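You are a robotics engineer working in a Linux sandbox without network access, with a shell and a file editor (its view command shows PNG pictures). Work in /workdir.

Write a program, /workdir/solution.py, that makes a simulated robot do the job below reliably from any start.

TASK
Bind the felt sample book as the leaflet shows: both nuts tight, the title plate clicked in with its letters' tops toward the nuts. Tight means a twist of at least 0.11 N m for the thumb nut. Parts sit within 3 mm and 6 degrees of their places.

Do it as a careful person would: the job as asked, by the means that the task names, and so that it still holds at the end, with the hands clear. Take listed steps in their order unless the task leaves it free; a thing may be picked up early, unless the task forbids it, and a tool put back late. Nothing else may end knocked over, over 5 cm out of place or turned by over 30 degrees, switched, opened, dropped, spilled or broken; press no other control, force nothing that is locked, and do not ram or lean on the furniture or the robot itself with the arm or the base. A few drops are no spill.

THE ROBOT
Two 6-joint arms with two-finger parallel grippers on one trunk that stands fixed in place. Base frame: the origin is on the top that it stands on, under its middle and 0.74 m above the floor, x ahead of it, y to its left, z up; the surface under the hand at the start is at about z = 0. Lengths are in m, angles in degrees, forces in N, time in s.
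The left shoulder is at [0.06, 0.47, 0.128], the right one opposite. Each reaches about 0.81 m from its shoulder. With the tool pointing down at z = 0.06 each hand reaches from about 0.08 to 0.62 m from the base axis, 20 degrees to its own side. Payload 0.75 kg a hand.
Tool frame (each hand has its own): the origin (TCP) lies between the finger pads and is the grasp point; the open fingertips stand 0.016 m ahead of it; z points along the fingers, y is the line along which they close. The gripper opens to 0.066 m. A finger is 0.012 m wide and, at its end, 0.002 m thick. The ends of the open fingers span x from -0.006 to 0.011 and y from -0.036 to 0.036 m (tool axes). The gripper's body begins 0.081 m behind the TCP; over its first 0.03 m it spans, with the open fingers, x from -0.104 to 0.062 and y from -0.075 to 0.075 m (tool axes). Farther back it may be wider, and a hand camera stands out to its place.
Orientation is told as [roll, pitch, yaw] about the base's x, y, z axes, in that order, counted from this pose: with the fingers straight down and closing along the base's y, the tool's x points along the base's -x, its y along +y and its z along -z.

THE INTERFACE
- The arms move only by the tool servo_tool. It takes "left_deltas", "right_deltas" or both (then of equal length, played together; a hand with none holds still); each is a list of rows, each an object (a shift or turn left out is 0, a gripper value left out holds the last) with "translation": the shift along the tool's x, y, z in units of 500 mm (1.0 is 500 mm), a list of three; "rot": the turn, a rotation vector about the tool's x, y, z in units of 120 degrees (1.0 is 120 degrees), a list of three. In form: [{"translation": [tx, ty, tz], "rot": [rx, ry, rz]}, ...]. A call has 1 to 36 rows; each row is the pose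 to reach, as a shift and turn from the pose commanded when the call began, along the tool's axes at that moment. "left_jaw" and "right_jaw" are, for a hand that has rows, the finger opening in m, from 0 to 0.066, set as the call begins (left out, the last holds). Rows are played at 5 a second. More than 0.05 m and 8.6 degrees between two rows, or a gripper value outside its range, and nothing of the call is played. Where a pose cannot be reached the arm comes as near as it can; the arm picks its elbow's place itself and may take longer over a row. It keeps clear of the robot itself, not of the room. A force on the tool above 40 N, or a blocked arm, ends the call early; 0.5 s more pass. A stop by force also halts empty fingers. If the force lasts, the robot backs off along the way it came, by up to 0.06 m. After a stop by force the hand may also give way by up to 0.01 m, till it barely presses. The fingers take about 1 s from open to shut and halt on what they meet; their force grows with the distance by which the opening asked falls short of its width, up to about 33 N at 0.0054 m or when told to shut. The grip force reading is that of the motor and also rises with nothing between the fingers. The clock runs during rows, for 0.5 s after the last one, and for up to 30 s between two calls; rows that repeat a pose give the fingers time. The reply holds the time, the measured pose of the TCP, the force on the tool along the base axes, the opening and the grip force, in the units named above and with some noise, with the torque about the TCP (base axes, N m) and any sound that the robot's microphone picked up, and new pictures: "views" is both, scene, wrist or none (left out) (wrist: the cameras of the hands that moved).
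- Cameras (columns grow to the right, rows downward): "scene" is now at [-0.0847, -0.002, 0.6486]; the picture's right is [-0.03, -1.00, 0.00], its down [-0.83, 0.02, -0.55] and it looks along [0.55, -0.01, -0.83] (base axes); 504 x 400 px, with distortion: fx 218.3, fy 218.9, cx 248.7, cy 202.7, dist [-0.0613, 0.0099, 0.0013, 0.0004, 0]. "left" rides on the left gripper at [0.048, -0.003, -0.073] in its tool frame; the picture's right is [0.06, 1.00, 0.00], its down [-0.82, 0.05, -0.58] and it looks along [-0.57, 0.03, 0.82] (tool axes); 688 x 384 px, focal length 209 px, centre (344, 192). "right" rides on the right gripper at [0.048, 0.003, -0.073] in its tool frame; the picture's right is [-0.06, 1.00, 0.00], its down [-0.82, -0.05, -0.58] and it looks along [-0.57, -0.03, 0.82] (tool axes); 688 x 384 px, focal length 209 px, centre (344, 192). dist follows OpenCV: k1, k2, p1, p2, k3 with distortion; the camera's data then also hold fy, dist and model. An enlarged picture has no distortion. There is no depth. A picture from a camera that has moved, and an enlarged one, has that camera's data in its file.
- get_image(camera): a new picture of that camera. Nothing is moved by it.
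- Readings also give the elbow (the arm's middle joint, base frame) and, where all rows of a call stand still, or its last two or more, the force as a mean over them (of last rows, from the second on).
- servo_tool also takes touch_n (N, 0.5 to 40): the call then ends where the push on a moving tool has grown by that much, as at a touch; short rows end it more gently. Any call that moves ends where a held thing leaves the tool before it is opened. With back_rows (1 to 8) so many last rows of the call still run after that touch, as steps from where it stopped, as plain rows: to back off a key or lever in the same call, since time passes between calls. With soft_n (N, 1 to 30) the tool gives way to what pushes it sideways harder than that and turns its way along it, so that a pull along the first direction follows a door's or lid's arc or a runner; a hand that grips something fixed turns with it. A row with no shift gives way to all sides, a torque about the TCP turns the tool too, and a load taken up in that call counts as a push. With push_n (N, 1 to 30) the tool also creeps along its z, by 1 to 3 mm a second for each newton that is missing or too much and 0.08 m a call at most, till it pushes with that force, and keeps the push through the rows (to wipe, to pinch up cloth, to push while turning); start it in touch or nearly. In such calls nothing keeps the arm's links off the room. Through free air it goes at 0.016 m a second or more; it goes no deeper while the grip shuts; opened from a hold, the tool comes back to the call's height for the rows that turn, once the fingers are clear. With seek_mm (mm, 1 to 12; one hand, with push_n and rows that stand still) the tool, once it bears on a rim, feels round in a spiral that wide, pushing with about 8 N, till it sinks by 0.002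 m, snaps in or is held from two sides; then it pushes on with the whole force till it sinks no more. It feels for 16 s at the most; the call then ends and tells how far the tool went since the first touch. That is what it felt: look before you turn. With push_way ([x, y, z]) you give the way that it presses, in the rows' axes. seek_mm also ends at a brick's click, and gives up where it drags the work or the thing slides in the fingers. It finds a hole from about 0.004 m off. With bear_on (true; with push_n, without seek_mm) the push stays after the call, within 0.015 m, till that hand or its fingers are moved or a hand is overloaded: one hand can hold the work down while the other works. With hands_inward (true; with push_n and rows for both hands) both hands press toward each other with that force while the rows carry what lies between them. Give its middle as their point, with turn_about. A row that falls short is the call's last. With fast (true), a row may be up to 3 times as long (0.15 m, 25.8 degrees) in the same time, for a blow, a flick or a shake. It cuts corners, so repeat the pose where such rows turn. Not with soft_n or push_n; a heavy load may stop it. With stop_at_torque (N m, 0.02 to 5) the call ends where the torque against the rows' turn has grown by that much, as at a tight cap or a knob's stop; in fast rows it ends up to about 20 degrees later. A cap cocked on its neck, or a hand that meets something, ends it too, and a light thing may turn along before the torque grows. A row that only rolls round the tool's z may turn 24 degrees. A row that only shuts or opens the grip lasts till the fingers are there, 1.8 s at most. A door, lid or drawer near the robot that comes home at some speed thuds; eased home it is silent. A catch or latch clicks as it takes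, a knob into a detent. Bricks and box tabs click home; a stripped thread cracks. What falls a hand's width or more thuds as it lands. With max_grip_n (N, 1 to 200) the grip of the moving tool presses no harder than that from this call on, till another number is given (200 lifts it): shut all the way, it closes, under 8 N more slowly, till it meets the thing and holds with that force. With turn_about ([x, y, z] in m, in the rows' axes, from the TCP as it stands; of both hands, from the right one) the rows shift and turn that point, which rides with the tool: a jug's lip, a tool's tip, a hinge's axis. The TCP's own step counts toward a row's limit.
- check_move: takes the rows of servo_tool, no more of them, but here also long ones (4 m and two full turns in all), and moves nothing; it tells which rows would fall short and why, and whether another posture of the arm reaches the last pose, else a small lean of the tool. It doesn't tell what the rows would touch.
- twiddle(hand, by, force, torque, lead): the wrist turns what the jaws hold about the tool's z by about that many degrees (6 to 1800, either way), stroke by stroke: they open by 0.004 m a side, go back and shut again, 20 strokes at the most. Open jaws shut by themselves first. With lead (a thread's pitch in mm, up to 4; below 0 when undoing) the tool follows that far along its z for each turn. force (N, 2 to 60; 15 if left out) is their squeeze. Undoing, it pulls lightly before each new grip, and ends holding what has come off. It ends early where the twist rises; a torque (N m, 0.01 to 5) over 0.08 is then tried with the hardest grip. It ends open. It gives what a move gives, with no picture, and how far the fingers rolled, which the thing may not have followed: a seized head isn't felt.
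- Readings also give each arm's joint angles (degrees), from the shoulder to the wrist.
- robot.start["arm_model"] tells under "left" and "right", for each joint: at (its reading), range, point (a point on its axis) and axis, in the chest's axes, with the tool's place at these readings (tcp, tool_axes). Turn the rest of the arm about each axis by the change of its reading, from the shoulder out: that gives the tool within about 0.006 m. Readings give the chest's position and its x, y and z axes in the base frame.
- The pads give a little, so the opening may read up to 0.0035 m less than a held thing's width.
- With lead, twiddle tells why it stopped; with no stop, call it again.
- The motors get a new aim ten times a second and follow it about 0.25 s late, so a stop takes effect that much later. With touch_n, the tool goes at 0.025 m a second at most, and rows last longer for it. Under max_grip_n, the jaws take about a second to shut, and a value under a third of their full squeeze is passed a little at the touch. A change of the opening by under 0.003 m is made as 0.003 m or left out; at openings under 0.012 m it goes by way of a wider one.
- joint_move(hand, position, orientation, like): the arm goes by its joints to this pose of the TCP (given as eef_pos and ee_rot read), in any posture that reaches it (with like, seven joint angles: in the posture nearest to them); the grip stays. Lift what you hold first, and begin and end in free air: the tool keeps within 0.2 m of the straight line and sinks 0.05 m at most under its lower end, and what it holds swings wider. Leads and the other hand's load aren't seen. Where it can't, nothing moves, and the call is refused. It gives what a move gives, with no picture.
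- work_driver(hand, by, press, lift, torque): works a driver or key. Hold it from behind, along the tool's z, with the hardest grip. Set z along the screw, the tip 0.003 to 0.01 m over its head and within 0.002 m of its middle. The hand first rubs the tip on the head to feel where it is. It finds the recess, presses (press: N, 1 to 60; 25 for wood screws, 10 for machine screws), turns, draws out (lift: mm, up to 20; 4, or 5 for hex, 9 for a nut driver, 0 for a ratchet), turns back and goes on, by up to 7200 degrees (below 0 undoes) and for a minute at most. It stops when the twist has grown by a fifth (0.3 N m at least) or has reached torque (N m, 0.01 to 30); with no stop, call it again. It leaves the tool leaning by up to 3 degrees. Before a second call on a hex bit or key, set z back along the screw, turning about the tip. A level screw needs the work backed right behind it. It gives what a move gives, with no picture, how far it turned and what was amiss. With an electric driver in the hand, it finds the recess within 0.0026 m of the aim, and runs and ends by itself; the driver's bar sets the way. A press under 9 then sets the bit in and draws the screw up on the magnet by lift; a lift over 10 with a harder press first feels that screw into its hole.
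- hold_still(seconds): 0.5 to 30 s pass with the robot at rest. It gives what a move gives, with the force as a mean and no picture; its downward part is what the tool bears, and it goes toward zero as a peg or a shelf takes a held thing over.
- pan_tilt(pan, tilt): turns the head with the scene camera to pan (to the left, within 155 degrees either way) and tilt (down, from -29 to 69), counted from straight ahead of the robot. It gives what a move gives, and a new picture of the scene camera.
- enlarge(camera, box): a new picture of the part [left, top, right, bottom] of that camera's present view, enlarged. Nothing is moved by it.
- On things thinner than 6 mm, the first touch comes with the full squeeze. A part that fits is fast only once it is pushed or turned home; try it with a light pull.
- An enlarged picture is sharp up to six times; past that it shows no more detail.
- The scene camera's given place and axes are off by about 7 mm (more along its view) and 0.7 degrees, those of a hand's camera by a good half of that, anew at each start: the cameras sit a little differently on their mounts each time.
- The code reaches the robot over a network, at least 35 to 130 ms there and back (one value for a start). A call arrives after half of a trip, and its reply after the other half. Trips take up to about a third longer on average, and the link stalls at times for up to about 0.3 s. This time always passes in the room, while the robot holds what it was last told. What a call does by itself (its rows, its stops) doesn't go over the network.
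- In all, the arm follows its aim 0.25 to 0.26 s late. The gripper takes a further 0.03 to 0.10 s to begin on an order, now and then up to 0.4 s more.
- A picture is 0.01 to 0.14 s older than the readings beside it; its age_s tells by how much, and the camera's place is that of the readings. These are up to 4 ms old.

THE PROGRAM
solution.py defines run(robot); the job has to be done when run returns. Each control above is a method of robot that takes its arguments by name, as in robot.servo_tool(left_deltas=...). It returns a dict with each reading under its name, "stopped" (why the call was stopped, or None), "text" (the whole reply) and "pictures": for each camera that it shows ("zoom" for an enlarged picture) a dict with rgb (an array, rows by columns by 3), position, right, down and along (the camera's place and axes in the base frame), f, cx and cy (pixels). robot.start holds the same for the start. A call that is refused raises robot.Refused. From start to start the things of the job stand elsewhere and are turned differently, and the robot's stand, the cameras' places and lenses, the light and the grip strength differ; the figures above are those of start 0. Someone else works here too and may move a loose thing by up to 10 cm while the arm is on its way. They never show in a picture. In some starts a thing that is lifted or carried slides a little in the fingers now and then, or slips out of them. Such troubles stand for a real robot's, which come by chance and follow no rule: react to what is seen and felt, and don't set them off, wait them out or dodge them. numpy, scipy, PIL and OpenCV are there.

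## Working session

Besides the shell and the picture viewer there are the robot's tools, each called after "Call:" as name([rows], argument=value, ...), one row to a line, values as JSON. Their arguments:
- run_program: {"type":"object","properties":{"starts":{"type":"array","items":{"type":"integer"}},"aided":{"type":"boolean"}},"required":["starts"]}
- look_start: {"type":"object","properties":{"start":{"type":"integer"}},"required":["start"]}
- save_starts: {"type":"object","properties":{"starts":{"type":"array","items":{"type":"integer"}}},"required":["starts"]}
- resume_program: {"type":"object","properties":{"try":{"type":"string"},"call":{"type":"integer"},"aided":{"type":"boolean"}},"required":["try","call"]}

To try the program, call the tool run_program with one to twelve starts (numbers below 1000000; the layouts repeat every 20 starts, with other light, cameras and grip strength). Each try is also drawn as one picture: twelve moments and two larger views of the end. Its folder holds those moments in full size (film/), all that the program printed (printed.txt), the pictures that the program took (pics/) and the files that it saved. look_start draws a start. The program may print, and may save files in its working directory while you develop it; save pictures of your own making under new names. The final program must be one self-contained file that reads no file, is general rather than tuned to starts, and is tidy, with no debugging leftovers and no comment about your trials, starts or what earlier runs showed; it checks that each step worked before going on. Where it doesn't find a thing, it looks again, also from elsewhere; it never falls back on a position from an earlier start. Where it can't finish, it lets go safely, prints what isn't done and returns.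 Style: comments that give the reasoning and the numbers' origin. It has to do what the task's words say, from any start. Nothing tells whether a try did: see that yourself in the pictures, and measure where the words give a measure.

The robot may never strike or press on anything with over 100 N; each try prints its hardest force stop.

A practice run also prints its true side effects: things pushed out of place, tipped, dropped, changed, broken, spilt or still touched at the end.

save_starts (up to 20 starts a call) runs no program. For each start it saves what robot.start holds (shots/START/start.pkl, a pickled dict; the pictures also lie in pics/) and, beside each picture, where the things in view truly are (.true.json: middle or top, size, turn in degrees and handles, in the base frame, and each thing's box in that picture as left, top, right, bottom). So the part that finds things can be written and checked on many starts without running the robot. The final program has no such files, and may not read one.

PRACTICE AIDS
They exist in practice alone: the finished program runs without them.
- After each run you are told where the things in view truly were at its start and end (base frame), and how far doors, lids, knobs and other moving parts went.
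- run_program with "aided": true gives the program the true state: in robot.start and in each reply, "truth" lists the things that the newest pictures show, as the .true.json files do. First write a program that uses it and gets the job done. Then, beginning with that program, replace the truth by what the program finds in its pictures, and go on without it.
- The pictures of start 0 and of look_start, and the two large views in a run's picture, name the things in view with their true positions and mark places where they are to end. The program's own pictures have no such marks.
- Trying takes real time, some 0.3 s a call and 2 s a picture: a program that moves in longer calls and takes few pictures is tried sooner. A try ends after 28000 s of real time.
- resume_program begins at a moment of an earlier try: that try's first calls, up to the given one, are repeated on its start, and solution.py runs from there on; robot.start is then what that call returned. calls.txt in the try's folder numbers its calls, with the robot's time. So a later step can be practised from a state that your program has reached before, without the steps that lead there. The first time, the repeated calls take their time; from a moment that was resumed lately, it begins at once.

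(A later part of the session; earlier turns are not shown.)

```bash
cd /workdir; cat src/b_kit.py; cat src/c_arm.py
```

```text
# ---------------------------------------------------------------- the kit
# Sizes (mm) and colours were measured in close pictures of the kit. The board's axes:
# x away from the robot, y to the left, origin on the table under its middle. A part with
# holes has its origin on its underside, midway between the holes.

TABLE, BOARD, RIM, WOOD = (130, 130, 126), (78, 78, 76), (42, 38, 36), (108, 82, 54)
CARD, STRIP, BRASS, BLACK = (132, 131, 124), (96, 76, 52), (105, 76, 16), (20, 20, 20)
FELTS = {"green": (34, 82, 34), "blue": (28, 50, 112), "red": (112, 28, 26),
         "yellow": (140, 108, 18), "pink": (130, 72, 86)}  # in the leaflet's order
LEAF_PLACES = [(-72, 175), (108, -175), (108, 175), (-72, -175), (18, 175)]
COVER_PLACE = (18, -175)
SPACER_PLACES = [(-90, 335), (-90, -335), (90, 335), (0, -335), (0, 335)]
HOLES = [(0, 40, 3), (0, -40, 3)]
BOARD_TOP, RAIL_TOP, POST_TOP = 12 * MM, 20 * MM, 42 * MM  # the posts from the back's underside
RESTING = spread_of([0.3, 0.3, 0.15], [0.1, 0.1, 0.15])  # how far a thing at rest may be off
IN_NEST = spread_of([0.7, 0.7, 0.1], [0.1, 0.1, 0.6])  # the back cover has 1 mm of play


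class Part(Thing):
    """A thing to be handled. T is None while it is lost, and `last` is where it was last known.

    It is gripped across `width` at `middle`, with the fingers' lowest corner `bite` below
    its underside, and it adds `rise` to the stack.
    """

    play = spread_of([0.35, 0.35, 0.4], [0.2, 0.6, 0.35])  # 6 mm holes on 5 mm posts
    yaw_step = 4
    postures = [(np.zeros(3), spread_of([3, 3, 1], [1, 1, 3]))] + [
        (np.array([x, y, 0]) * DEG, spread_of(5, [6, 10, 4])) for x in (0, -14, 14) for y in (0, -25, 25)]

    def __init__(self, name, solids, T, middle, width, rise, bite=1.7):
        super().__init__(name, solids, T, RESTING)
        self.middle, self.width, self.rise, self.bite = np.array(middle) * MM, width * MM, rise * MM, bite * MM
        self.last, self.seat = T[:3, 3], None  # seat: its place in the back cover's axes

    def lose(self):
        if self.T is not None:
            self.T, self.last, self.rides = None, self.T[:3, 3], None


class Nut(Part):
    play = spread_of([0.15, 0.15, 1], 0.5)
    yaw_step = 360
    postures = [(np.zeros(3), spread_of([3, 3, 0.2], 0.2)), (np.array([np.pi, 0, 0]), spread_of([3, 3, 0.2], 0.2))] + [
        (np.array([np.cos(way), np.sin(way), 0]) * tilt * DEG, spread_of([3, 3, 1], 12))
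        for tilt in (90, 45, 135) for way in np.arange(10) * np.pi / 5]

    def __init__(self, near):
        super().__init__("thumb nut", nut_solids(), near, (0, 0, 8.1), 18, 13)
        self.lose()  # the nuts have no fixed place


def board_solids():
    solids = [box((-600, 600), (-900, 900), (-10, 0), TABLE, edges=False),
              box((-140, 140), (-415, 415), (0, 12), RIM),
              box((-136, 136), (-415, 415), (11, 12.5), BOARD),
              box((141, 400), (-260, 260), (0, 0.5), 0.6 * np.array(TABLE), edges=False)]  # in the leaflet's shade
    for s in (-1, 1):
        for x, y in SPACER_PLACES:
            solids.append(box((x - 14, x + 14), (y + s * 46, y + s * 54), (12, 20), WOOD))
        for x, y in LEAF_PLACES + [COVER_PLACE]:
            solids.append(box((x - 34.5, x - 8.5), (y + s * 41, y + s * 49), (12, 20), WOOD))
        solids.append(box((86, 114), (s * 12, s * 20), (12, 20), WOOD))
        solids.append(drum(35, s * 40, [(2, 12), (2, 19)], 0.8 * np.array(WOOD), sides=12))
        for t in (-1, 1):  # the corners of the nest
            solids.append(box((t * 28.3 - 60, t * 36 - 60), (s * 55.7, s * 77), (12, 15), WOOD))
            solids.append(box((t * 14.7 - 60, t * 36 - 60), (s * 69.3, s * 77), (12, 15), WOOD))
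    return solids


def leaflet_solids():
    return [Solid([(x, y, z) for x, z in ((162, 0), (172, 0), (358, 266), (348, 266)) for y in (-230, 230)],
                  TABLE, edges=False)]


def leaf_solids(number, felt):
    return [box((-44, 8), (-57, 65), (0, 1.9), CARD, holes=HOLES),
            box((-41, -11), (-53, 61), (1.5, 4.4), felt),
            box((8 - 10.4 * number, -2.4 - 10.4 * number), (-68, -57), (0, 2), felt, edges=False)]


def cover_solids():
    frame = [box((-27 + s * 10.3, -27 + s * 12.2), (-28.2, 36.2), (2, 5.1), BRASS) for s in (-1, 1)]
    frame += [box((-39.2, -14.8), (4 + s * 30.4, 4 + s * 32.2), (2, 5.1), BRASS) for s in (-1, 1)]
    return [box((-44, 8), (-57, 65), (0, 3), (20, 54, 52), holes=HOLES)] + frame


def back_solids():
    posts = [drum(0, y, [(2.5, 4), (2.5, 40.9), (1.6, 42)], BRASS) for _, y, _ in HOLES]
    return [box((-46, 10), (-69, 69), (0, 4.8), (34, 36, 42))] + posts


def nut_solids():
    """The knurled head, the collar under it, and the bore's two dark mouths."""
    return [drum(0, 0, [(5.9, 3), (8.9, 4.4), (8.9, 12.2), (7.7, 13)], BRASS, sides=24), drum(0, 0, [(5.9, 0), (5.9, 4.5)], BRASS),
            *[drum(0, 0, [(2.7, z - 0.03), (2.7, z + 0.03)], (30, 22, 8)) for z in (0, 13)]]


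def finger_solids(opening):
    """The fingers, from the middle of their ends: true to shape for 20 mm, masked beyond."""
    solids = []
    for s in (-1, 1):
        def level(z, xs, ys):
            return [(x, s * (opening / MM / 2 + y), z) for x in xs for y in ys]
        solids += [Solid(level(0, (-2.55, 7.55), (0, 1.55)) + level(-20, (-10.1, 11.3), (2.1, 10.6)), BLACK),
                   Solid(level(-15, (-9, 11), (1, 9)) + level(-80, (-38, 24), (5, 42)), None),
                   Solid(level(-58, (-20, 27), (16, 110)) + level(-85, (-20, 27), (16, 110)), None)]
    return solids


def hand_solids(narrow, wide):
    """The room that the hand takes while its fingers go between two openings, with 1.5 mm to spare."""
    solids = [box((-104, 62), (-75, 75), (-127, -97), None), box((-45, 45), (-45, 45), (-230, -127), None),
              box((28, 67), (-25, 25), (-110, -76), None)]  # body, wrist and camera
    for s in (-1, 1):
        def level(z, xs, thickness):
            return [(x, s * y, z) for x in xs for y in (narrow / MM / 2, wide / MM / 2 + thickness)]
        solids += [Solid(level(0, (-4, 9), 3) + level(-20, (-11.5, 13), 12), None),
                   Solid(level(-20, (-11.5, 13), 12) + level(-85, (-38, 27), 43), None)]
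    return solids


class Kit:
    """Everything on the board, where it is believed to be."""

    def __init__(self, T):
        def at(x, y, z=RAIL_TOP / MM):
            return T @ pose(at=np.array([x, y, z]) * MM)
        self.board = Thing("board", board_solids(), T)
        self.leaflet = Thing("leaflet", leaflet_solids(), T)
        self.back = Part("back cover", back_solids(), at(-42, 0, 12), (-18, 0, 0), 56, 5)
        self.pages = []  # bottom to top, as the leaflet shows them
        for number, (colour, felt) in enumerate(FELTS.items()):
            self.pages += [
                Part(f"{colour} leaf", leaf_solids(number, felt), at(*LEAF_PLACES[number]), (-18, 0, 0), 52, 2),
                Part(f"spacer {number + 1}", [box((-8.1, 8.1), (-57, 57), (0, 2.8), STRIP, holes=HOLES)],
                     at(*SPACER_PLACES[number]), (0, 0, 0), 16, 3)]
        self.cover = Part("front cover", cover_solids(), at(*COVER_PLACE), (-18, 0, 0), 52, 3, bite=0.4)
        self.pages.append(self.cover)
        for page, height in zip(self.pages, np.cumsum([part.rise for part in [self.back, *self.pages]])):
            page.seat = pose(at=height * UP)
        self.plate = Part("title plate", [box((-10, 10), (-30, 30), (0, 5.7), (135, 135, 132))],
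                          at(100, 0), (0, 0, 0), 20, 6, bite=-1.8)
        self.plate.seat = self.cover.seat @ pose(at=np.array([-27, 4, 3]) * MM)
        self.nuts = [Nut(at(60, 0)), Nut(at(60, 0))]

    def things(self):
        return [t for t in (self.board, self.leaflet, self.back, *self.pages, self.plate, *self.nuts) if t.T is not None]

    def bind(self, part):
        """From now on the part is taken to lie in its seat and to move with the back cover."""
        part.T, part.rides = self.back.T @ part.seat, self.back
        self.disturb()

    def disturb(self):
        """After a touch the book may stand anywhere in its play, and its upper parts in theirs."""
        self.back.spread = IN_NEST
        bound = [t for t in self.things() if t.rides is self.back]
        buried = [t for t in bound if t in self.pages][:-2]
        for part in bound:
            part.T, part.spread = self.back.T @ part.seat, None if part in buried else part.play

    def within(self, points):
        """The space where parts are sought: the board and the table around it, up to the leaflet."""
        local = apply(inverse(self.board.T), points)
        return (local[..., 0] > -0.26) & (local[..., 0] < 0.172) & (np.abs(local[..., 1]) < 0.5)


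# ---------------------------------------------------------------- an arm

JOINTS = [0, 1, 3, 4, 5, 6]  # the third of the seven readings is no joint
TIPS = pose(at=(0, 0, 16 * MM))  # "tool" below is the middle of the finger ends, 16 mm past the TCP
FINGERS_DOWN = np.diag([-1.0, 1.0, -1.0])
ROLL = np.eye(6)[5]  # the last joint, here counted anticlockwise as seen from behind either hand
SUBSETS = [np.flatnonzero([k >> j & 1 for j in range(6)]) for k in range(1, 64)]

# What lies between an arm's readings and the truth, as standard deviations: the arm's
# stand, its joints' zeros, their flex per metre of lever, the camera's turn on its mount,
# and a rest that changes with the posture.
STAND, ZEROS, FLEX, MOUNT, REST = slice(0, 6), slice(6, 12), slice(12, 18), slice(18, 21), slice(21, 27)
REST_SPREAD = spread_of(0.9, 0.14)
ERROR_SPREAD = block_diag(spread_of([14, 12, 1.5], [0.2, 0.2, 1]),
                          np.diag((np.array([1.5, 1, 1, 3, 2.5, 3, 0.1, 2, 2, 2, 2, 0.1]) * DEG) ** 2),
                          np.eye(3) * (0.5 * DEG) ** 2, REST_SPREAD)

# Measured in free air: a joint hangs below its command by SAG per metre of lever, and friction
# holds it STICKING + GRINDING * lever short of there. It lands within about SCATTER.
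SAG = np.array([0, 2.05, 1.6, 0, 0, 0]) * DEG
STICKING = np.array([0.2, 0.15, 0.2, 0.16, 0.2, 0.17]) * DEG
GRINDING = np.array([0, 1.4, 1.0, 0, 0, 0]) * DEG
SCATTER = 0.17 * DEG

# The elbow reads 11 degrees when the arm is straight. Plans keep 25 mm of reach in hand for
# the way there and for aligning, and 10 degrees of roll.
STRETCHED, BENT, ROLLED = 16 * DEG, 45 * DEG, 160 * DEG


class Arm:
    """One arm. Poses are true ones: its pictures teach it how far off its readings are."""

    def __init__(self, robot, side):
        self.robot, self.side, self.sign = robot, side, 1 if side == "left" else -1
        start, model = robot.start, robot.start["arm_model"][side]
        chest = pose(np.transpose(start["chest axes"]), start["chest position"])
        self.mirror = np.where(ROLL, -np.sign(np.dot(model["axis"][-1], model["tool_axes"][2])), 1)
        self.home = np.array(model["at"])[JOINTS] * DEG * self.mirror
        self.limits = np.sort(np.array(model["range"])[JOINTS] * DEG * self.mirror[:, None])
        self.points = apply(chest, np.array(model["point"])[JOINTS])
        self.axes = unit(np.array(model["axis"])[JOINTS] @ chest[:3, :3].T) * self.mirror[:, None]
        self.end = chest @ pose(np.transpose(model["tool_axes"]), model["tcp"])
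        self.end[:3, :3] = turn(turn_vector(self.end[:3, :3]))
        self.errors, self.spread = np.zeros(len(ERROR_SPREAD)), ERROR_SPREAD.copy()
        self.trim = np.zeros((2, 6))  # learnt extra lead for each joint, going down and going up
        self.held = self.grip = self.taken_from = None
        self.read(start)
        self.looked_from = self.aim = self.easy = self.q
        self.sent = self.chain(self.q)[0]
        self.field = View(start["pictures"][side], camera_pose(start["pictures"][side]))
        self.mount = inverse(self.sent) @ self.field.T
        self.eye = inverse(TIPS) @ self.mount

    def chain(self, q):
        """The TCP as the robot reads it at these joint angles, and its Jacobian."""
        moved, axes, points = np.eye(4), np.empty((6, 3)), np.empty((6, 3))
        for j, rot in enumerate(turn(self.axes * (q - self.home)[:, None])):
            axes[j], points[j] = moved[:3, :3] @ self.axes[j], apply(moved, self.points[j])
            moved = moved @ pose(rot, self.points[j] - rot @ self.points[j])
        T = moved @ self.end
        return T, np.vstack([np.cross(axes, T[:3, 3] - points).T, axes.T])

    def read(self, reply):
        self.reply, self.opening = reply, reply[f"{self.side}_opening"]
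        self.q = np.array(reply[f"{self.side}_joint angles"])[JOINTS] * DEG * self.mirror
        rot = Rotation.from_euler("xyz", reply[f"{self.side}_ee_rot"], degrees=True).as_matrix()
        self.refine(pose(rot @ FINGERS_DOWN, reply[f"{self.side}_eef_pos"]), 1)

    def refine(self, tcp, trust):
        """The joints read to 0.1 degree only; the TCP's reading refines them about fivefold."""
        T, jacobian = self.chain(self.q)
        weight = 1 / leeway_of(1, 1)
        self.q = self.q + np.linalg.lstsq(np.vstack([jacobian * weight[:, None], np.eye(6) * trust / DEG]),
                                          np.r_[gap(tcp, T) * weight, np.zeros(6)], rcond=None)[0]

    def picture(self, around=None):
        """A picture from the hand, enlarged up to threefold around the points if any are given."""
        if around is None:
            picture = self.robot.get_image(camera=self.side)["pictures"][self.side]
        else:
            self.field.T, size = self.camera(), self.field.size
            pixels = self.field.project(around)
            half = size / 2 * np.clip(np.max((np.ptp(pixels, axis=0) + 30) / size), 1 / 3, 1)
            middle = np.clip((pixels.min(0) + pixels.max(0)) / 2, half, size - half)
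            box = np.r_[middle - half, middle + half].round().astype(int).tolist()
            picture = self.robot.enlarge(camera=self.side, box=box)["pictures"]["zoom"]
        self.refine(camera_pose(picture) @ inverse(self.mount), 0.1)  # a joint may have slipped meanwhile
        return picture

    def tool(self, q=None, errors=None):
        q, errors = self.q if q is None else q, self.errors if errors is None else errors
        bent = q + errors[ZEROS] + errors[FLEX] * self.chain(q)[1][2]
        return nudged(nudged(np.eye(4), errors[STAND]) @ self.chain(bent)[0] @ TIPS, errors[REST])

    def camera(self, errors=None):
        errors = self.errors if errors is None else errors
        return self.tool(errors=errors) @ pose(turn(errors[MOUNT])) @ self.eye

    def camera_doubt(self):
        """How the camera's pose depends on the errors, and its spread before a new picture."""
        keep = np.ones(len(self.errors))
        keep[REST] = np.exp(-np.linalg.norm(self.q - self.looked_from) / (40 * DEG) - 0.01)
        self.errors, self.spread, self.looked_from = self.errors * keep, self.spread * np.outer(keep, keep), self.q
        self.spread[REST, REST] += REST_SPREAD * (1 - keep[-1] ** 2)
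        now = self.camera()
        slopes = np.column_stack([gap(self.camera(self.errors + 1e-6 * e), now) / 1e-6 for e in np.eye(len(keep))])
        return slopes, slopes @ self.spread @ slopes.T + spread_of(0.05, 0.02)

    def learn(self, slopes, before, seen_from, after):
        """A Kalman update from where a picture turned out to be taken."""
        gain = self.spread @ slopes.T @ np.linalg.inv(before)
        self.errors = self.errors + gain @ gap(seen_from, self.camera())
        self.spread = self.spread - gain @ (before - after) @ gain.T

    def slopes(self, q, point):
        """The Jacobian of a point that moves with the tool."""
        T, jacobian = self.chain(q + self.errors[ZEROS])
        jacobian[:3] += np.cross(jacobian[3:].T, point - T[:3, 3]).T
        return jacobian

    def solve(self, goal, q):
        """Joint angles near q that bring the tool to goal, or None if that is out of reach."""
        left = self.tool(q)[:3, :3].T @ goal[:3, :3]
        q = q - ROLL * np.arctan2(left[1, 0] - left[0, 1], left[0, 0] + left[1, 1])  # or the wrist might flip
        for _ in range(25):
            T = self.tool(q)
            step = np.linalg.lstsq(self.slopes(q, T[:3, 3]), gap(goal, T), rcond=1e-4)[0]
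            q = q + step / max(1, np.abs(step).max() / 0.3)
            if np.abs(step).max() < 1e-4:
                q[5] = (q[5] + np.pi) % (2 * np.pi) - np.pi
                inside = np.all((q > self.limits[:, 0] + 4 * DEG) & (q < self.limits[:, 1] - 4 * DEG))
                return q if inside and min(q[2], q[4]) > STRETCHED else None
        return None

    def reaches(self, goal):
        q = self.solve(goal, self.easy)
        return q is not None and q[2] > BENT and abs(q[5]) < ROLLED

    def command(self, q, way):
        """What to ask of the joints so that they get to q, moving each the given way (-1 to 1)."""
        lever = -self.chain(q)[1][2]
        lead = STICKING + GRINDING * np.abs(lever) + np.where(way > 0, self.trim[1], self.trim[0])
        return q - SAG * lever + way * lead + (1 - np.abs(way)) * (self.trim[1] - self.trim[0]) / 2

    def play(self, aims, jaw=None, **options):
        """Send joint commands as rows. Rows count from the last commanded pose, so that is tracked."""
        for first in range(0, len(aims), 36):
            poses = [self.chain(aim)[0] for aim in aims[first:first + 36]]
            steps = [inverse(self.sent) @ T for T in poses]
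            options[f"{self.side}_deltas"] = [
                {"translation": (D[:3, 3] / 0.5).tolist(), "rot": (turn_vector(D[:3, :3]) / (120 * DEG)).tolist()}
                for D in steps]
            if jaw is not None:
                options[f"{self.side}_jaw"] = float(jaw)
            self.read(self.robot.servo_tool(**options))
            self.sent, self.aim = poses[-1], aims[first + len(poses) - 1]
            if self.reply["stopped"]:
                self.sent, self.aim = self.chain(self.q)[0], self.q  # a stop leaves the command where the arm is
                raise Setback(self.reply["stopped"])

    def hold(self, rows=1, jaw=None, **options):
        self.play([self.aim] * rows, jaw, **options)

    def roll(self, by):
        """Turn the last joint alone, within the 24 degrees that such a row may have."""
        count = int(abs(by) / (23 * DEG)) + 1
        self.play([self.aim + ROLL * by * k / count for k in range(1, count + 1)])

    def twist(self):
        """The torque that resists a clockwise roll."""
        return -np.dot(self.reply[f"{self.side}_torque"], self.chain(self.q)[0][:3, 2])

    def back_off(self, distance, jaw=None):
        """Straight up from wherever the robot's own skills or stops have left the command."""
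        rise = self.tool()[:3, :3].T @ UP * distance / 0.5
        rows = [{"translation": (rise * k / 4).tolist()} for k in range(1, 5)]
        options = {} if jaw is None else {f"{self.side}_jaw": float(jaw)}
        self.read(self.robot.servo_tool(**{f"{self.side}_deltas": rows}, **options))
        self.resync()

    def resync(self):
        """A joint move is the one way to give the commanded pose outright; this one stays in place."""
        self.aim = self.command(self.q, np.zeros(6))
        self.sent = self.chain(self.aim)[0]
        angles = Rotation.from_matrix(self.sent[:3, :3] @ FINGERS_DOWN).as_euler("xyz", degrees=True)
        self.read(self.robot.joint_move(hand=self.side, position=self.sent[:3, 3].tolist(),
                                        orientation=angles.tolist()))

    def follow(self, path, touching=False, **options):
        """Lead the joints along a path, then ease off to where friction holds them best."""
        start, goal = self.q, path[-1]
        way = np.clip(np.diff([start, *path], axis=0) / (0.08 * DEG), -1, 1)
        aims = [self.command(q, w) for q, w in zip(path, way)]
        idle = np.all(np.array(path) == start, axis=0)
        aims = [np.where(idle, self.aim, aim) for aim in aims + aims[-1:] + [self.command(goal, 0 * goal)]]
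        self.play(aims, **options)
        if not touching:
            for j in np.flatnonzero(np.abs(way[-1]) == 1):
                up = int(way[-1, j] > 0)
                self.trim[up, j] = np.clip(self.trim[up, j] + 0.3 * (goal - self.q)[j] * way[-1, j],
                                           -STICKING[j], 2 * STICKING[j] + 0.5 * GRINDING[j])

    def move(self, *goals, pace=25 * MM, **options):
        """Straight lines through the goals, at most `pace` and 6 degrees a row.

        The roll is led by its joint, so it goes the way round that keeps within its range.
        """
        def joints(goal, near):
            q = self.solve(goal, near)
            if q is None:
                raise Setback(f"the {self.side} arm cannot reach {goal[:3, 3].round(3)}")
            return q

        def rolled(T, angle):
            return T @ pose(turn(-UP * angle))

        path = [self.q]
        for goal in goals:
            first, last = path[-1][5], joints(goal, path[-1])[5]
            start = rolled(self.tool(path[-1]), -first)
            step = gap(rolled(goal, -last), start)
            count = int(max(np.linalg.norm(step[:3]) / pace,
                            (np.linalg.norm(step[3:]) + abs(last - first)) / (7 * DEG))) + 1
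            for share in np.arange(1, count + 1) / count:
                path.append(joints(rolled(nudged(start, step * share), first + share * (last - first)), path[-1]))
        self.follow(path[1:], **options)

    def nudge(self, goal, frame, leeway, **options):
        """One small step of tool @ frame toward goal, by the joints that leave the least error.

        Every joint that moves adds its scatter, so the long levers stay still where they can.
        """
        now = self.tool() @ frame
        slopes, miss = self.slopes(self.q, now[:3, 3]) / leeway[:, None], gap(goal, now) / leeway
        best = None
        for subset in SUBSETS:
            part = slopes[:, subset]
            step = np.linalg.solve(part.T @ part + np.eye(len(subset)) / (4 * DEG) ** 2, part.T @ miss)
            cost = np.sum((part @ step - miss) ** 2) + np.sum(part ** 2) * SCATTER ** 2
            if best is None or cost < best[0]:
                best = cost, subset, step
        q = self.q.copy()
        q[best[1]] += best[2]
        self.follow([q], **options)

    def settle(self, goal, frame, leeway, tries=12, **options):
        """Nudge until within the leeway (shifts and turns about the base's axes).

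        A tilt gets twice its leeway, as mending it takes the joints that scatter most.
        """
        for _ in range(tries):
            if np.all(np.abs(gap(goal, self.tool() @ frame)) < leeway * [1, 1, 1, 2, 2, 1]):
                return True
            self.nudge(goal, frame, leeway, **options)
        return False


class Setback(Exception):
    """A step did not work out."""


def leeway_of(shift, turning):
    return np.sqrt(np.diag(spread_of(shift, turning)))
```

```bash
cd /workdir; cat src/d_job.py
```

```text
# ---------------------------------------------------------------- the job

WIDE_OPEN = 0.066
CRUISE = 0.075  # the posts' tips stand 0.054 m high
PAD = np.array([2.5, 0, 0]) * MM  # the middle of a finger's end lies a little off the wrist's axis
IN_GRIP = spread_of([2.5, 0.7, 1.2], [1.5, 3.5, 1])  # tool axes: flat pads leave sliding and pivoting
END_RADIUS = 6.5 * MM  # from the middle of a finger's end to its corners, with some room
SPINS = [turn(UP * angle * DEG) for angle in sorted(range(-180, 180, 20), key=abs)]
PITCH, LEAD_IN = 0.9 * MM, 4.5 * MM  # as seen; a nut sinks this far onto a post before it bites
STROKE = 135 * DEG  # either way; after three quarters of a turn the pads centre the nut the other way too
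TIGHT = 0.17  # N m beyond the wrist's friction: the 0.11 asked, and three times the reading's noise
TIPS_BOX = [258, 108, 430, 204]  # the part of a hand camera's picture that holds the finger ends


def find_board(view):
    """Slide and turn the pattern of the coloured parts over the table until the hues agree."""
    pixel = 4 * MM
    table = from_above(np.array([0.35, 0, 0.024]), pixel, 400)
    pixels = view.project(table.on_level(all_pixels(table), 0.024))
    hues = sample(view.tones(1), pixels)[..., 1:]
    hues = (hues - np.median(hues[view.holds(pixels)], axis=0)) * view.holds(pixels)[..., None]
    model = from_above(np.array([0, 0, 0.024]), pixel, 220)
    pattern = np.nan_to_num(tones(render(model, Kit(np.eye(4)).things(), all_pixels(model))[0]))[..., 1:]
    pattern = (pattern - pattern.mean((0, 1))).astype(np.float32)
    found = []
    for yaw in np.arange(-90, 90, 1.5):
        turned = cv2.warpAffine(pattern, cv2.getRotationMatrix2D(tuple(model.centre), yaw, 1), tuple(model.size))
        _, score, _, corner = cv2.minMaxLoc(cv2.matchTemplate(hues.astype(np.float32), turned, cv2.TM_CCORR))
        found.append((score / np.sum(pattern ** 2), yaw, corner))
    score, yaw, corner = max(found)
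    return level_pose(table.on_level(corner + model.centre, 0.024) * [1, 1, 0], yaw * DEG), score


def pointing(across, lean):
    """Tool axes for fingers that close along `across`, leaning so that the camera's side goes down."""
    return np.column_stack([np.cross(across, -UP), across, -UP]) @ turn([0, -lean, 0])


def raised(T, height):
    return pose(T[:3, :3], T[:3, 3] + height * UP)


def gape(part):
    return min(WIDE_OPEN, part.width + 0.014)


class Binder:
    def __init__(self, robot):
        self.robot = robot
        self.arms = [Arm(robot, "left"), Arm(robot, "right")]
        self.kit = self.working = None

    def park(self, arm, **options):
        """Over the bare table beside the trunk, out of the other arm's way and the head's view."""
        rest = pose(pointing(np.array([arm.sign, 0.0, 0]), 0), (0.14, arm.sign * 0.28, 0.15))
        now = arm.tool()
        arm.move(raised(now, max(0, CRUISE - now[2, 3])), rest, pace=35 * MM, **options)
        self.working = None

    def find_fingers(self, arm):
        """The camera sits differently at each start: find where the finger ends are in its view."""
        view = View(self.robot.enlarge(camera=arm.side, box=TIPS_BOX)["pictures"]["zoom"], arm.eye)
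        fingers = Thing("fingers", finger_solids(arm.opening), np.eye(4), spread_of(3, 0.25))
        behind = Thing("table", [box((-300, 300), (-300, 300), (100, 110), TABLE, edges=False)], np.eye(4))
        edges, _ = fit(view, [fingers, behind], [fingers], [(5, 14), (2, 4), (1, 3)])
        arm.eye = inverse(fingers.T) @ arm.eye
        return edges.met.mean()

    def surroundings(self, arm):
        return self.kit.things() + [Thing("fingers", finger_solids(arm.opening), arm.tool(), rides=CAMERA)]

    def look(self, arm, around=None):
        """Take a picture with a hand's camera and correct the arm and the things by it.

        The view's `found` lists the things whose edges are where they are now believed to be.
        """
        picture = arm.picture(around)
        slopes, before = arm.camera_doubt()
        view, things, held = View(picture, arm.camera()), self.surroundings(arm), arm.held
        if held:
            held.T, held.spread = arm.tool() @ arm.grip, turned_spread(IN_GRIP, arm.tool()[:3, :3])
        free = [t for t in things if t.spread is not None and view.holds(view.project(t.corners())).any()]
        marks = [self.kit.board] + [t for t in free if t is not held]
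        # The landmarks lie about 0.15 m from the camera.
        blur = view.f * np.sqrt(np.linalg.eigvalsh(before[:3, :3] / 0.15 ** 2 + before[3:, 3:])[-1])
        if coarse_levels(blur):
            fit(view, things, [], coarse_levels(blur), before, marks)
        for thing in free:
            if coarse_levels(view.blur(thing)):
                fit(view, things, [thing], coarse_levels(view.blur(thing)))
        edges, after = fit(view, things, free, [(1, 4), (1, 2)], before, marks)
        arm.learn(slopes, before, view.T, after[:6, :6])
        if held:
            arm.grip = inverse(arm.tool()) @ arm.camera() @ inverse(view.T) @ held.T
        self.note(arm, view, things, edges, blur)
        view.things, view.found = things, []
        for k, thing in enumerate(free, 1):
            met = edges.met[edges.index == things.index(thing)]
            if met.sum() >= max(12, 0.55 * len(met)):
                view.found.append(thing)
                thing.spread = at_least(after[6 * k:6 * k + 6, 6 * k:6 * k + 6], RESTING)
        return view

    def can_be(self, arm, tool, part=None):
        """Whether the arm reaches this pose, with the hand clear of everything but the part it is after."""
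        if not arm.reaches(tool):
            return False
        hand = Thing("hand", hand_solids(part.width, gape(part)) if part else hand_solids(0, WIDE_OPEN), tool)
        return all(clearance(hand, thing) > 0 for thing in self.kit.things() if thing is not part)

    def hover(self, spot, height, back=0.0, swing=0.0):
        """Bring the nearer hand's camera to face a spot from above, or slantwise from `back` before it."""
        arm = min(self.arms, key=lambda arm: np.linalg.norm(spot - arm.points[0]))
        across = turn(UP * swing) @ unit(np.cross(UP, spot - arm.points[0]))
        for lean in range(0, 50, 10):
            rot = pointing(across, lean * DEG)
            tool = pose(rot, spot - height * rot[:, 2] - back * np.cross(across, UP))
            if self.can_be(arm, tool):
                self.travel(arm, tool, jaw=WIDE_OPEN)
                return arm
        return None

    def travel(self, arm, goal, **options):
        """Up, across above the posts, and down to the goal, with the other arm parked."""
        if self.working not in (None, arm):
            self.park(self.working)
        self.working, now = arm, arm.tool()
        arm.move(*[raised(T, CRUISE - T[2, 3]) for T in (now, goal) if T[2, 3] < CRUISE], goal, **options)

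    def find(self, part):
        """Look for a lost part: where it was last known, then over the whole board, nearest first."""
        spots = apply(self.kit.board.T, [(x * MM, y * MM, RAIL_TOP) for x in (-110, 0, 110) for y in range(-300, 301, 100)])
        near = np.r_[part.last[:2], RAIL_TOP]
        for spot in [near, *sorted(spots, key=lambda spot: np.linalg.norm(spot - near))]:
            arm = self.hover(spot, 0.12)
            if arm:
                for place, _, score in likely_places(self.look(arm), self.surroundings(arm), part, spot, self.kit.within):
                    print("  candidate", place / MM, score)
                    if self.recognise(part, place):
                        return
        raise Setback(f"the {part.name} is nowhere to be seen")

    def recognise(self, part, place):
        """Look closely at a likely place, and from the side too, until one way of lying is left."""
        ways, around = [], place + 2 * (part.shape() - part.middle)
        for back, swing in ((0, 0), (0.13, 0), (0.13, 50), (0.13, -50)):
            arm = self.hover(place, 0.06, back, swing * DEG)
            if arm is None:
                continue
            view, others = self.look(arm, around), self.surroundings(arm)
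            if not ways:
                for place, yaw, _ in likely_places(view, others, part, place, self.kit.within)[:1]:
                    ways = ways_to_lie(view, others, part, place, yaw)
            ways = weigh(view, others, part, ways)
            print("  ways", [(int(w), int(np.arccos(T[2, 2]) / DEG)) for w, T, _ in ways[:8]], ways and ways[0][1][:3, 3] / MM)
            if all(T[:3, 2] @ ways[0][1][:3, 2] > np.cos(15 * DEG) for _, T, _ in ways):
                break
        if ways and ways[0][0] > 12:
            _, part.T, part.spread = ways[0]
        return part.T is not None

    def prepare(self):
        board, score = find_board(View(self.robot.start["pictures"]["scene"],
                                       camera_pose(self.robot.start["pictures"]["scene"])))
        print("board", board[:3, 3], turn_vector(board[:3, :3]) / DEG, score)
        self.kit = Kit(board)
        for arm in self.arms:
            self.park(arm, jaw=0.045)
            arm.resync()
            print("fingers", self.find_fingers(arm), arm.eye[:3, 3] / MM)
        for arm in self.arms:
            for y, z in ((200, 170), (110, 110)):
                arm.move(board @ pose(pointing(np.array([arm.sign, 0.0, 0]), 0), np.array([-30, arm.sign * y, z]) * MM))
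                self.look(arm)
            self.park(arm)

    # ------------------------------------------------------------ taking and leaving

    def by_nearness(self, T):
        return sorted(self.arms, key=lambda arm: np.linalg.norm(T[:3, 3] - arm.points[0]))

    def flat_grips(self, part):
        """Arms and tool poses (the part's axes) that close on a flat part's long edges, handiest first.

        The wrist leans toward its own shoulder, which lengthens the reach. A part on rails
        is gripped past its underside, one on a bare surface with the finger ends down on that.
        """
        for bite in (part.bite, min(part.bite, -0.2 * MM)):
            for along in (0, 14, -14):
                for lean in (12, 20, 28, 36, -12) if bite == part.bite else (0, 12, 24, 36, -12):
                    for arm in self.by_nearness(part.T):
                        for side in (arm.sign, -arm.sign):
                            rot = pointing(np.array([side, 0.0, 0]), lean * DEG)
                            depth = bite - END_RADIUS * abs(np.sin(lean * DEG))
                            yield arm, pose(rot, part.middle + [0, along * MM, -depth] - rot @ PAD)

    def nut_grips(self, nut, leans):
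        """Arms and tool poses (the nut's axes) that close on its head, square to its axis."""
        middle, axis = apply(nut.T, nut.middle), nut.T[:3, 2]
        for lean in leans:
            for arm in self.by_nearness(nut.T):
                if abs(axis[2]) > np.cos(10 * DEG):
                    acrosses = [spin @ unit(np.cross(UP, middle - arm.points[0])) for spin in SPINS]
                else:
                    acrosses = [side * unit(np.cross(UP, axis)) for side in (1, -1)]
                for across in acrosses:
                    rot = pointing(across, lean * DEG)
                    yield arm, inverse(nut.T) @ pose(rot, middle + rot @ (3.5 * MM * UP - PAD))

    def choose(self, part, grips, goals):
        """The first grip that suits both where the part lies and one of its goals, with that goal."""
        for arm, grip in grips:
            if self.can_be(arm, part.T @ grip, part):
                for goal in goals(arm, grip):
                    if self.can_be(arm, goal @ grip, part):
                        return arm, grip, goal
        return None

    def pick(self, arm, part, grip):
        self.travel(arm, raised(part.T @ grip, 0.015 + part.rise), jaw=gape(part))
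        part.spread = at_least(part.spread, spread_of([1, 1, 0.15], [0.1, 0.1, 1]))
        if part not in self.look(arm).found:
            raise Setback("it is not where it was")
        tool = part.T @ grip
        arm.move(raised(tool, 0.008), pace=8 * MM)
        arm.settle(tool, np.eye(4), leeway_of([1.2, 1.2, 0.7], [1.5, 1, 1]))
        hand = Thing("hand", hand_solids(part.width, gape(part)), tool)
        if part in self.kit.pages and clearance(hand, self.kit.board) < 1 * MM:
            arm.nudge(raised(tool, -2 * MM), np.eye(4), leeway_of([1.2, 1.2, 0.7], 1.5), touching=True)
        arm.hold(1, jaw=0)
        print("  shut", arm.opening, inverse(part.T) @ arm.tool()[:, 3] / MM)
        if not -4 * MM < arm.opening - part.width < 1.5 * MM:  # the pads give by up to 3.5 mm
            raise Setback("the fingers missed it")
        arm.held, arm.grip, arm.taken_from, part.rides = part, inverse(arm.tool()) @ part.T, arm.tool(), CAMERA

    def release(self, arm, rise=0.04):
        """Open by 3.5 mm a side, which clears the neighbours, and draw straight up."""
        part, arm.held = arm.held, None
        part.T, part.rides = arm.tool() @ arm.grip, None
        arm.hold(2, jaw=part.width + 0.007)
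        arm.move(raised(arm.tool(), rise), pace=12 * MM)

    def put_down(self, arm, tool):
        self.travel(arm, raised(tool, 0.01))
        arm.move(raised(tool, 0.004), pace=4 * MM)
        arm.settle(raised(tool, 0.001), np.eye(4), leeway_of([3, 3, 1], 2), touching=True)
        self.release(arm)

    def look_at_held(self, arm):
        """Find the held part and the book in one picture, so that the camera's own error drops out."""
        part = arm.held
        part.T = arm.tool() @ arm.grip
        self.kit.disturb()
        was = self.kit.back.T, arm.grip
        found = part in self.look(arm, part.corners() if part in self.kit.pages else None).found
        print("   back moved", gap(self.kit.back.T, was[0]) / leeway_of(1, 1), "grip", gap(arm.grip, was[1]) / leeway_of(1, 1))
        if not found:
            raise Setback("it is not in the fingers as it should be")

    def offset(self, arm, place):
        """How far the held part is from a place in the back cover's axes."""
        return gap(arm.tool() @ arm.grip, self.kit.back.T @ place)

    def engage(self, arm, entry, beside, aligned, sinks):
        """Lower the held part past an entry (back cover's axes), until it truly sinks by `sinks`.

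        It first waits `beside` the entry, where it does not hide it from the camera.
        """
        def over(height, aside=0):
            return self.kit.back.T @ pose(at=height * UP + aside) @ entry

        def show(what):
            print("  ", what, self.offset(arm, entry) / leeway_of(1, 1), arm.reply[f"{arm.side}_force"])

        self.travel(arm, over(0.015, beside) @ inverse(arm.grip))
        for _ in range(6):
            arm.move(over(0.007, beside) @ inverse(arm.grip), pace=8 * MM)
            self.look_at_held(arm)
            show("beside")
            arm.move(over(0.004) @ inverse(arm.grip), pace=8 * MM)
            arm.settle(over(0.0025), arm.grip, aligned, tries=25)
            show("aligned")
            arm.nudge(over(-sinks - 0.003), arm.grip, aligned * [0.9, 0.9, 1.7, 2.5, 2, 0.9], touching=True)
            show("engaged")
            if self.offset(arm, entry)[2] < -sinks:
                self.look_at_held(arm)
                show("seen")
                if self.offset(arm, entry)[2] < -sinks:
                    return
            arm.move(raised(arm.tool(), 0.008), touching=True)
        raise Setback("it does not go on")

    def check_seat(self, arm, part):
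        self.kit.bind(part)
        view = self.look(arm, self.kit.back.corners())
        share = presence(view, view.things, part)
        print("  lies", part in view.found, f"{share:.2f}", gap(part.T, self.kit.back.T @ part.seat) / leeway_of(1, 1))
        if share < 0.6:
            raise Setback("it does not lie in its seat")

    # ------------------------------------------------------------ the pages

    def add_page(self, page):
        tips = pose(at=POST_TOP * UP)
        plan = self.choose(page, self.flat_grips(page), lambda arm, grip: [raised(self.kit.back.T @ tips, 0.002)])
        if plan is None:
            raise Setback("no grip reaches it")
        arm, grip, _ = plan
        self.pick(arm, page, grip)
        self.engage(arm, tips, np.array([-0.014, 0, 0]), leeway_of([0.45, 0.45, 1.2], [0.8, 1.5, 0.35]), 0.002)
        self.slide_down(arm, page, tips)
        self.release(arm)
        self.check_seat(arm, page)

    def slide_down(self, arm, page, tips):
        """The posts widen 10 mm below their tips, and a page that is off centre catches there.

        It is let go 2.5 mm above its seat, where the fingers are clear of the felt under it.
        """
        def below(depth):
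            return raised(self.kit.back.T @ tips, -depth)

        def show(what):
            print("  ", what, self.offset(arm, tips) / leeway_of(1, 1), arm.reply[f"{arm.side}_force"])

        last = POST_TOP - page.seat[2, 3] - (0 if page is self.kit.cover else 0.0025)
        straight = leeway_of([0.4, 0.4, 2], [2, 3, 0.3])
        for _ in range(6):
            arm.settle(below(0.006), arm.grip, leeway_of([0.6, 0.6, 2.5], [1.2, 2, 0.45]), tries=8, touching=True)
            show("centred")
            arm.nudge(below(min(0.015, last + 0.001)), arm.grip, straight, touching=True)
            show("ledge")
            if self.offset(arm, tips)[2] < -0.0113:
                break
            arm.nudge(below(0.006), arm.grip, straight, touching=True)
            self.look_at_held(arm)
        else:
            raise Setback("it catches on the posts")
        if self.offset(arm, tips)[2] > 0.001 - last:
            arm.move(below(last) @ inverse(arm.grip), pace=4 * MM, touching=True)
        show("down")

    # ------------------------------------------------------------ the nuts

    def spun(self, arm, tool):
        """The same tool pose at every heading, first with the wrist toward its shoulder."""
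        handy = unit(np.cross(UP, tool[:3, 3] - arm.points[0]))
        facing = turn(UP * (np.arctan2(*handy[1::-1]) - np.arctan2(*tool[1::-1, 1])))
        return [spin @ facing for spin in SPINS]

    def turn_up(self, nut):
        """Turn a tipped nut upward as far as the hand may lean, and set it down in the open.

        That is 75 degrees at best: an upturned nut then falls on its side, and from there upright.
        """
        leans, plans = (0, 20, -20, 40, -35), []
        for arm, grip in self.nut_grips(nut, leans):
            if self.can_be(arm, nut.T @ grip, nut):
                for lean in leans:
                    rot = pointing(np.array([1.0, 0, 0]), lean * DEG) @ grip[:3, :3].T
                    plans.append((round(np.arccos(np.clip(rot[2, 2], -1, 1)) / (10 * DEG)), len(plans), arm, grip, rot))
        for *_, arm, grip, rot in sorted(plans):
            spot = apply(self.kit.board.T, [-0.02, arm.sign * 0.175, BOARD_TOP - (nut.shape() @ rot[2]).min()])
            for spin in self.spun(arm, pose(rot, spot) @ grip):
                tool = pose(spin @ rot, spot) @ grip
                if self.can_be(arm, tool, nut):
                    self.pick(arm, nut, grip)
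                    self.put_down(arm, tool @ inverse(grip) @ inverse(arm.grip))
                    nut.lose()
                    return self.find(nut)
        raise Setback("no grip reaches it")

    def add_nut(self, nut):
        for _ in range(4):
            if nut.T[2, 2] < np.cos(15 * DEG):
                self.turn_up(nut)
        if nut.T[2, 2] < np.cos(15 * DEG):
            raise Setback("it does not stand upright")
        taken = [np.sign(other.seat[1, 3]) for other in self.kit.nuts if other.rides is self.kit.back]
        tip = min((np.array([x * MM, y * MM, POST_TOP]) for x, y, _ in HOLES if np.sign(y) not in taken),
                  key=lambda tip: np.linalg.norm(apply(self.kit.back.T, tip) - nut.T[:3, 3]))

        def goals(arm, grip):
            at = apply(self.kit.back.T, tip)
            return [pose(spin, at) for spin in self.spun(arm, pose(at=at) @ grip)]

        plan = self.choose(nut, self.nut_grips(nut, (0, 15, 28, 40)), goals)
        if plan is None:
            raise Setback("no grip reaches it")
        arm, grip, goal = plan
        self.pick(arm, nut, grip)
        entry = inverse(self.kit.back.T) @ goal
        aside = -0.012 * unit(np.cross(UP, (entry @ grip)[:3, 1]))
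        self.engage(arm, entry, aside, leeway_of([0.4, 0.4, 1.2], [1, 1, 30]), 0.0022)
        self.release(arm, rise=0.02)
        nut.seat = raised(entry, -LEAD_IN)
        self.check_seat(arm, nut)

    def tighten(self, nut):
        """Run a nut down in strokes of the last joint alone, so that the hand stays over the post."""
        def around(arm, roll):
            # The finger ends stay 2.4 mm above the cover's frame and still cover the seated head.
            post = apply(self.kit.back.T, np.r_[nut.seat[:2, 3], POST_TOP - 0.0055])
            q = arm.solve(pose(pointing(unit(np.cross(UP, post - arm.points[0])), 0), post), arm.easy)
            if q is None:
                raise Setback("no hand can stand upright over it")
            return np.r_[q[:5], roll]

        def look():
            self.kit.disturb()
            if nut not in self.look(arm).found:
                raise Setback("it is not on its post")
            nut.seat[2, 3] = (inverse(self.kit.back.T) @ nut.T)[2, 3]

        arm, friction = self.by_nearness(nut.T)[0], []
        self.travel(arm, raised(arm.tool(around(arm, STROKE)), 0.022), jaw=0.03)
        look()
        arm.move(arm.tool(around(arm, STROKE)), pace=8 * MM)
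        for _ in range(20):
            # Rolling shakes the other joints out of their friction, so the command is mended after it.
            goal = around(arm, STROKE)
            miss = gap(arm.tool(goal), arm.tool())[:3]
            aim = np.r_[(arm.aim + 0.8 * (goal - arm.q))[:5], STROKE]
            if not friction or np.linalg.norm(miss) > 2 * MM:
                arm.play([aim])
                for _ in range(6):
                    arm.roll(-40 * DEG)
                    friction.append(arm.twist())
                print("   dry", miss / MM, np.mean(friction))
            else:
                arm.play([aim], jaw=0)
                if arm.opening < nut.width - 4 * MM:
                    raise Setback("the fingers missed it")
                twists, step = [0.0], 8 * DEG
                while arm.aim[5] > -STROKE and min(twists[-2:]) < TIGHT:
                    arm.roll(-step)
                    twists.append(arm.twist() - np.mean(friction))
                    step = (8 if twists[-1] > 0.07 else 33) * DEG
                print(f"   stroke nut {(nut.seat[2, 3] - POST_TOP) / MM:.1f} miss", miss / MM, arm.opening, np.array(twists[1:]))
                arm.hold(1, jaw=0.027)
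                nut.seat[2, 3] -= PITCH * (STROKE - arm.q[5]) / (2 * np.pi)
                if min(twists[-2:]) >= TIGHT:
                    arm.move(raised(arm.tool(), 0.03), pace=8 * MM)
                    return look()
            arm.roll(STROKE - arm.aim[5])
            look()
        raise Setback("it does not get tight")

    # ------------------------------------------------------------ the title plate

    def add_plate(self, plate):
        rim = raised(plate.seat, 0.0021)
        plan = self.choose(plate, self.flat_grips(plate), lambda arm, grip: [self.kit.back.T @ rim])
        if plan is None:
            raise Setback("no grip reaches it")
        arm, grip, _ = plan
        self.pick(arm, plate, grip)
        self.engage(arm, rim, np.array([0, 0, 0.012]), leeway_of([0.3, 0.3, 1.2], [1, 1.5, 0.4]), -0.001)
        self.release(arm, rise=0.025)
        self.check_seat(arm, plate)

    # ------------------------------------------------------------ the whole

    def withdraw(self):
        """After a setback: lay down what is still held, open, and rise."""
        arm = self.working
        if arm.held and arm.opening > arm.held.width - 4 * MM:
            self.put_down(arm, arm.taken_from)
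        if arm.held:
            arm.held.T, arm.held = arm.tool() @ arm.grip, None
        arm.move(raised(arm.tool(), 0.03), pace=8 * MM)

    def persist(self, step, part, *more):
        for _ in range(5):
            try:
                if part.T is None:
                    self.find(part)
                return step(part, *more)
            except Setback as setback:
                print(f"{part.name}: {setback}")
                self.withdraw()
                part.lose()
        raise Setback(f"the {part.name} could not be put in place")


def run(robot):
    binder = Binder(robot)
    binder.prepare()
    kit = binder.kit
    for page in kit.pages:
        print("==", page.name)
        binder.persist(binder.add_page, page)
        binder.checkpoint(page.name)
    for nut in kit.nuts:
        binder.persist(binder.add_nut, nut)
        binder.checkpoint("nut on")
        binder.tighten(nut)
        binder.checkpoint("nut tight")
    binder.tighten(kit.nuts[0])
    binder.checkpoint("again")
    binder.persist(binder.add_plate, kit.plate)
    binder.checkpoint("plate")
```

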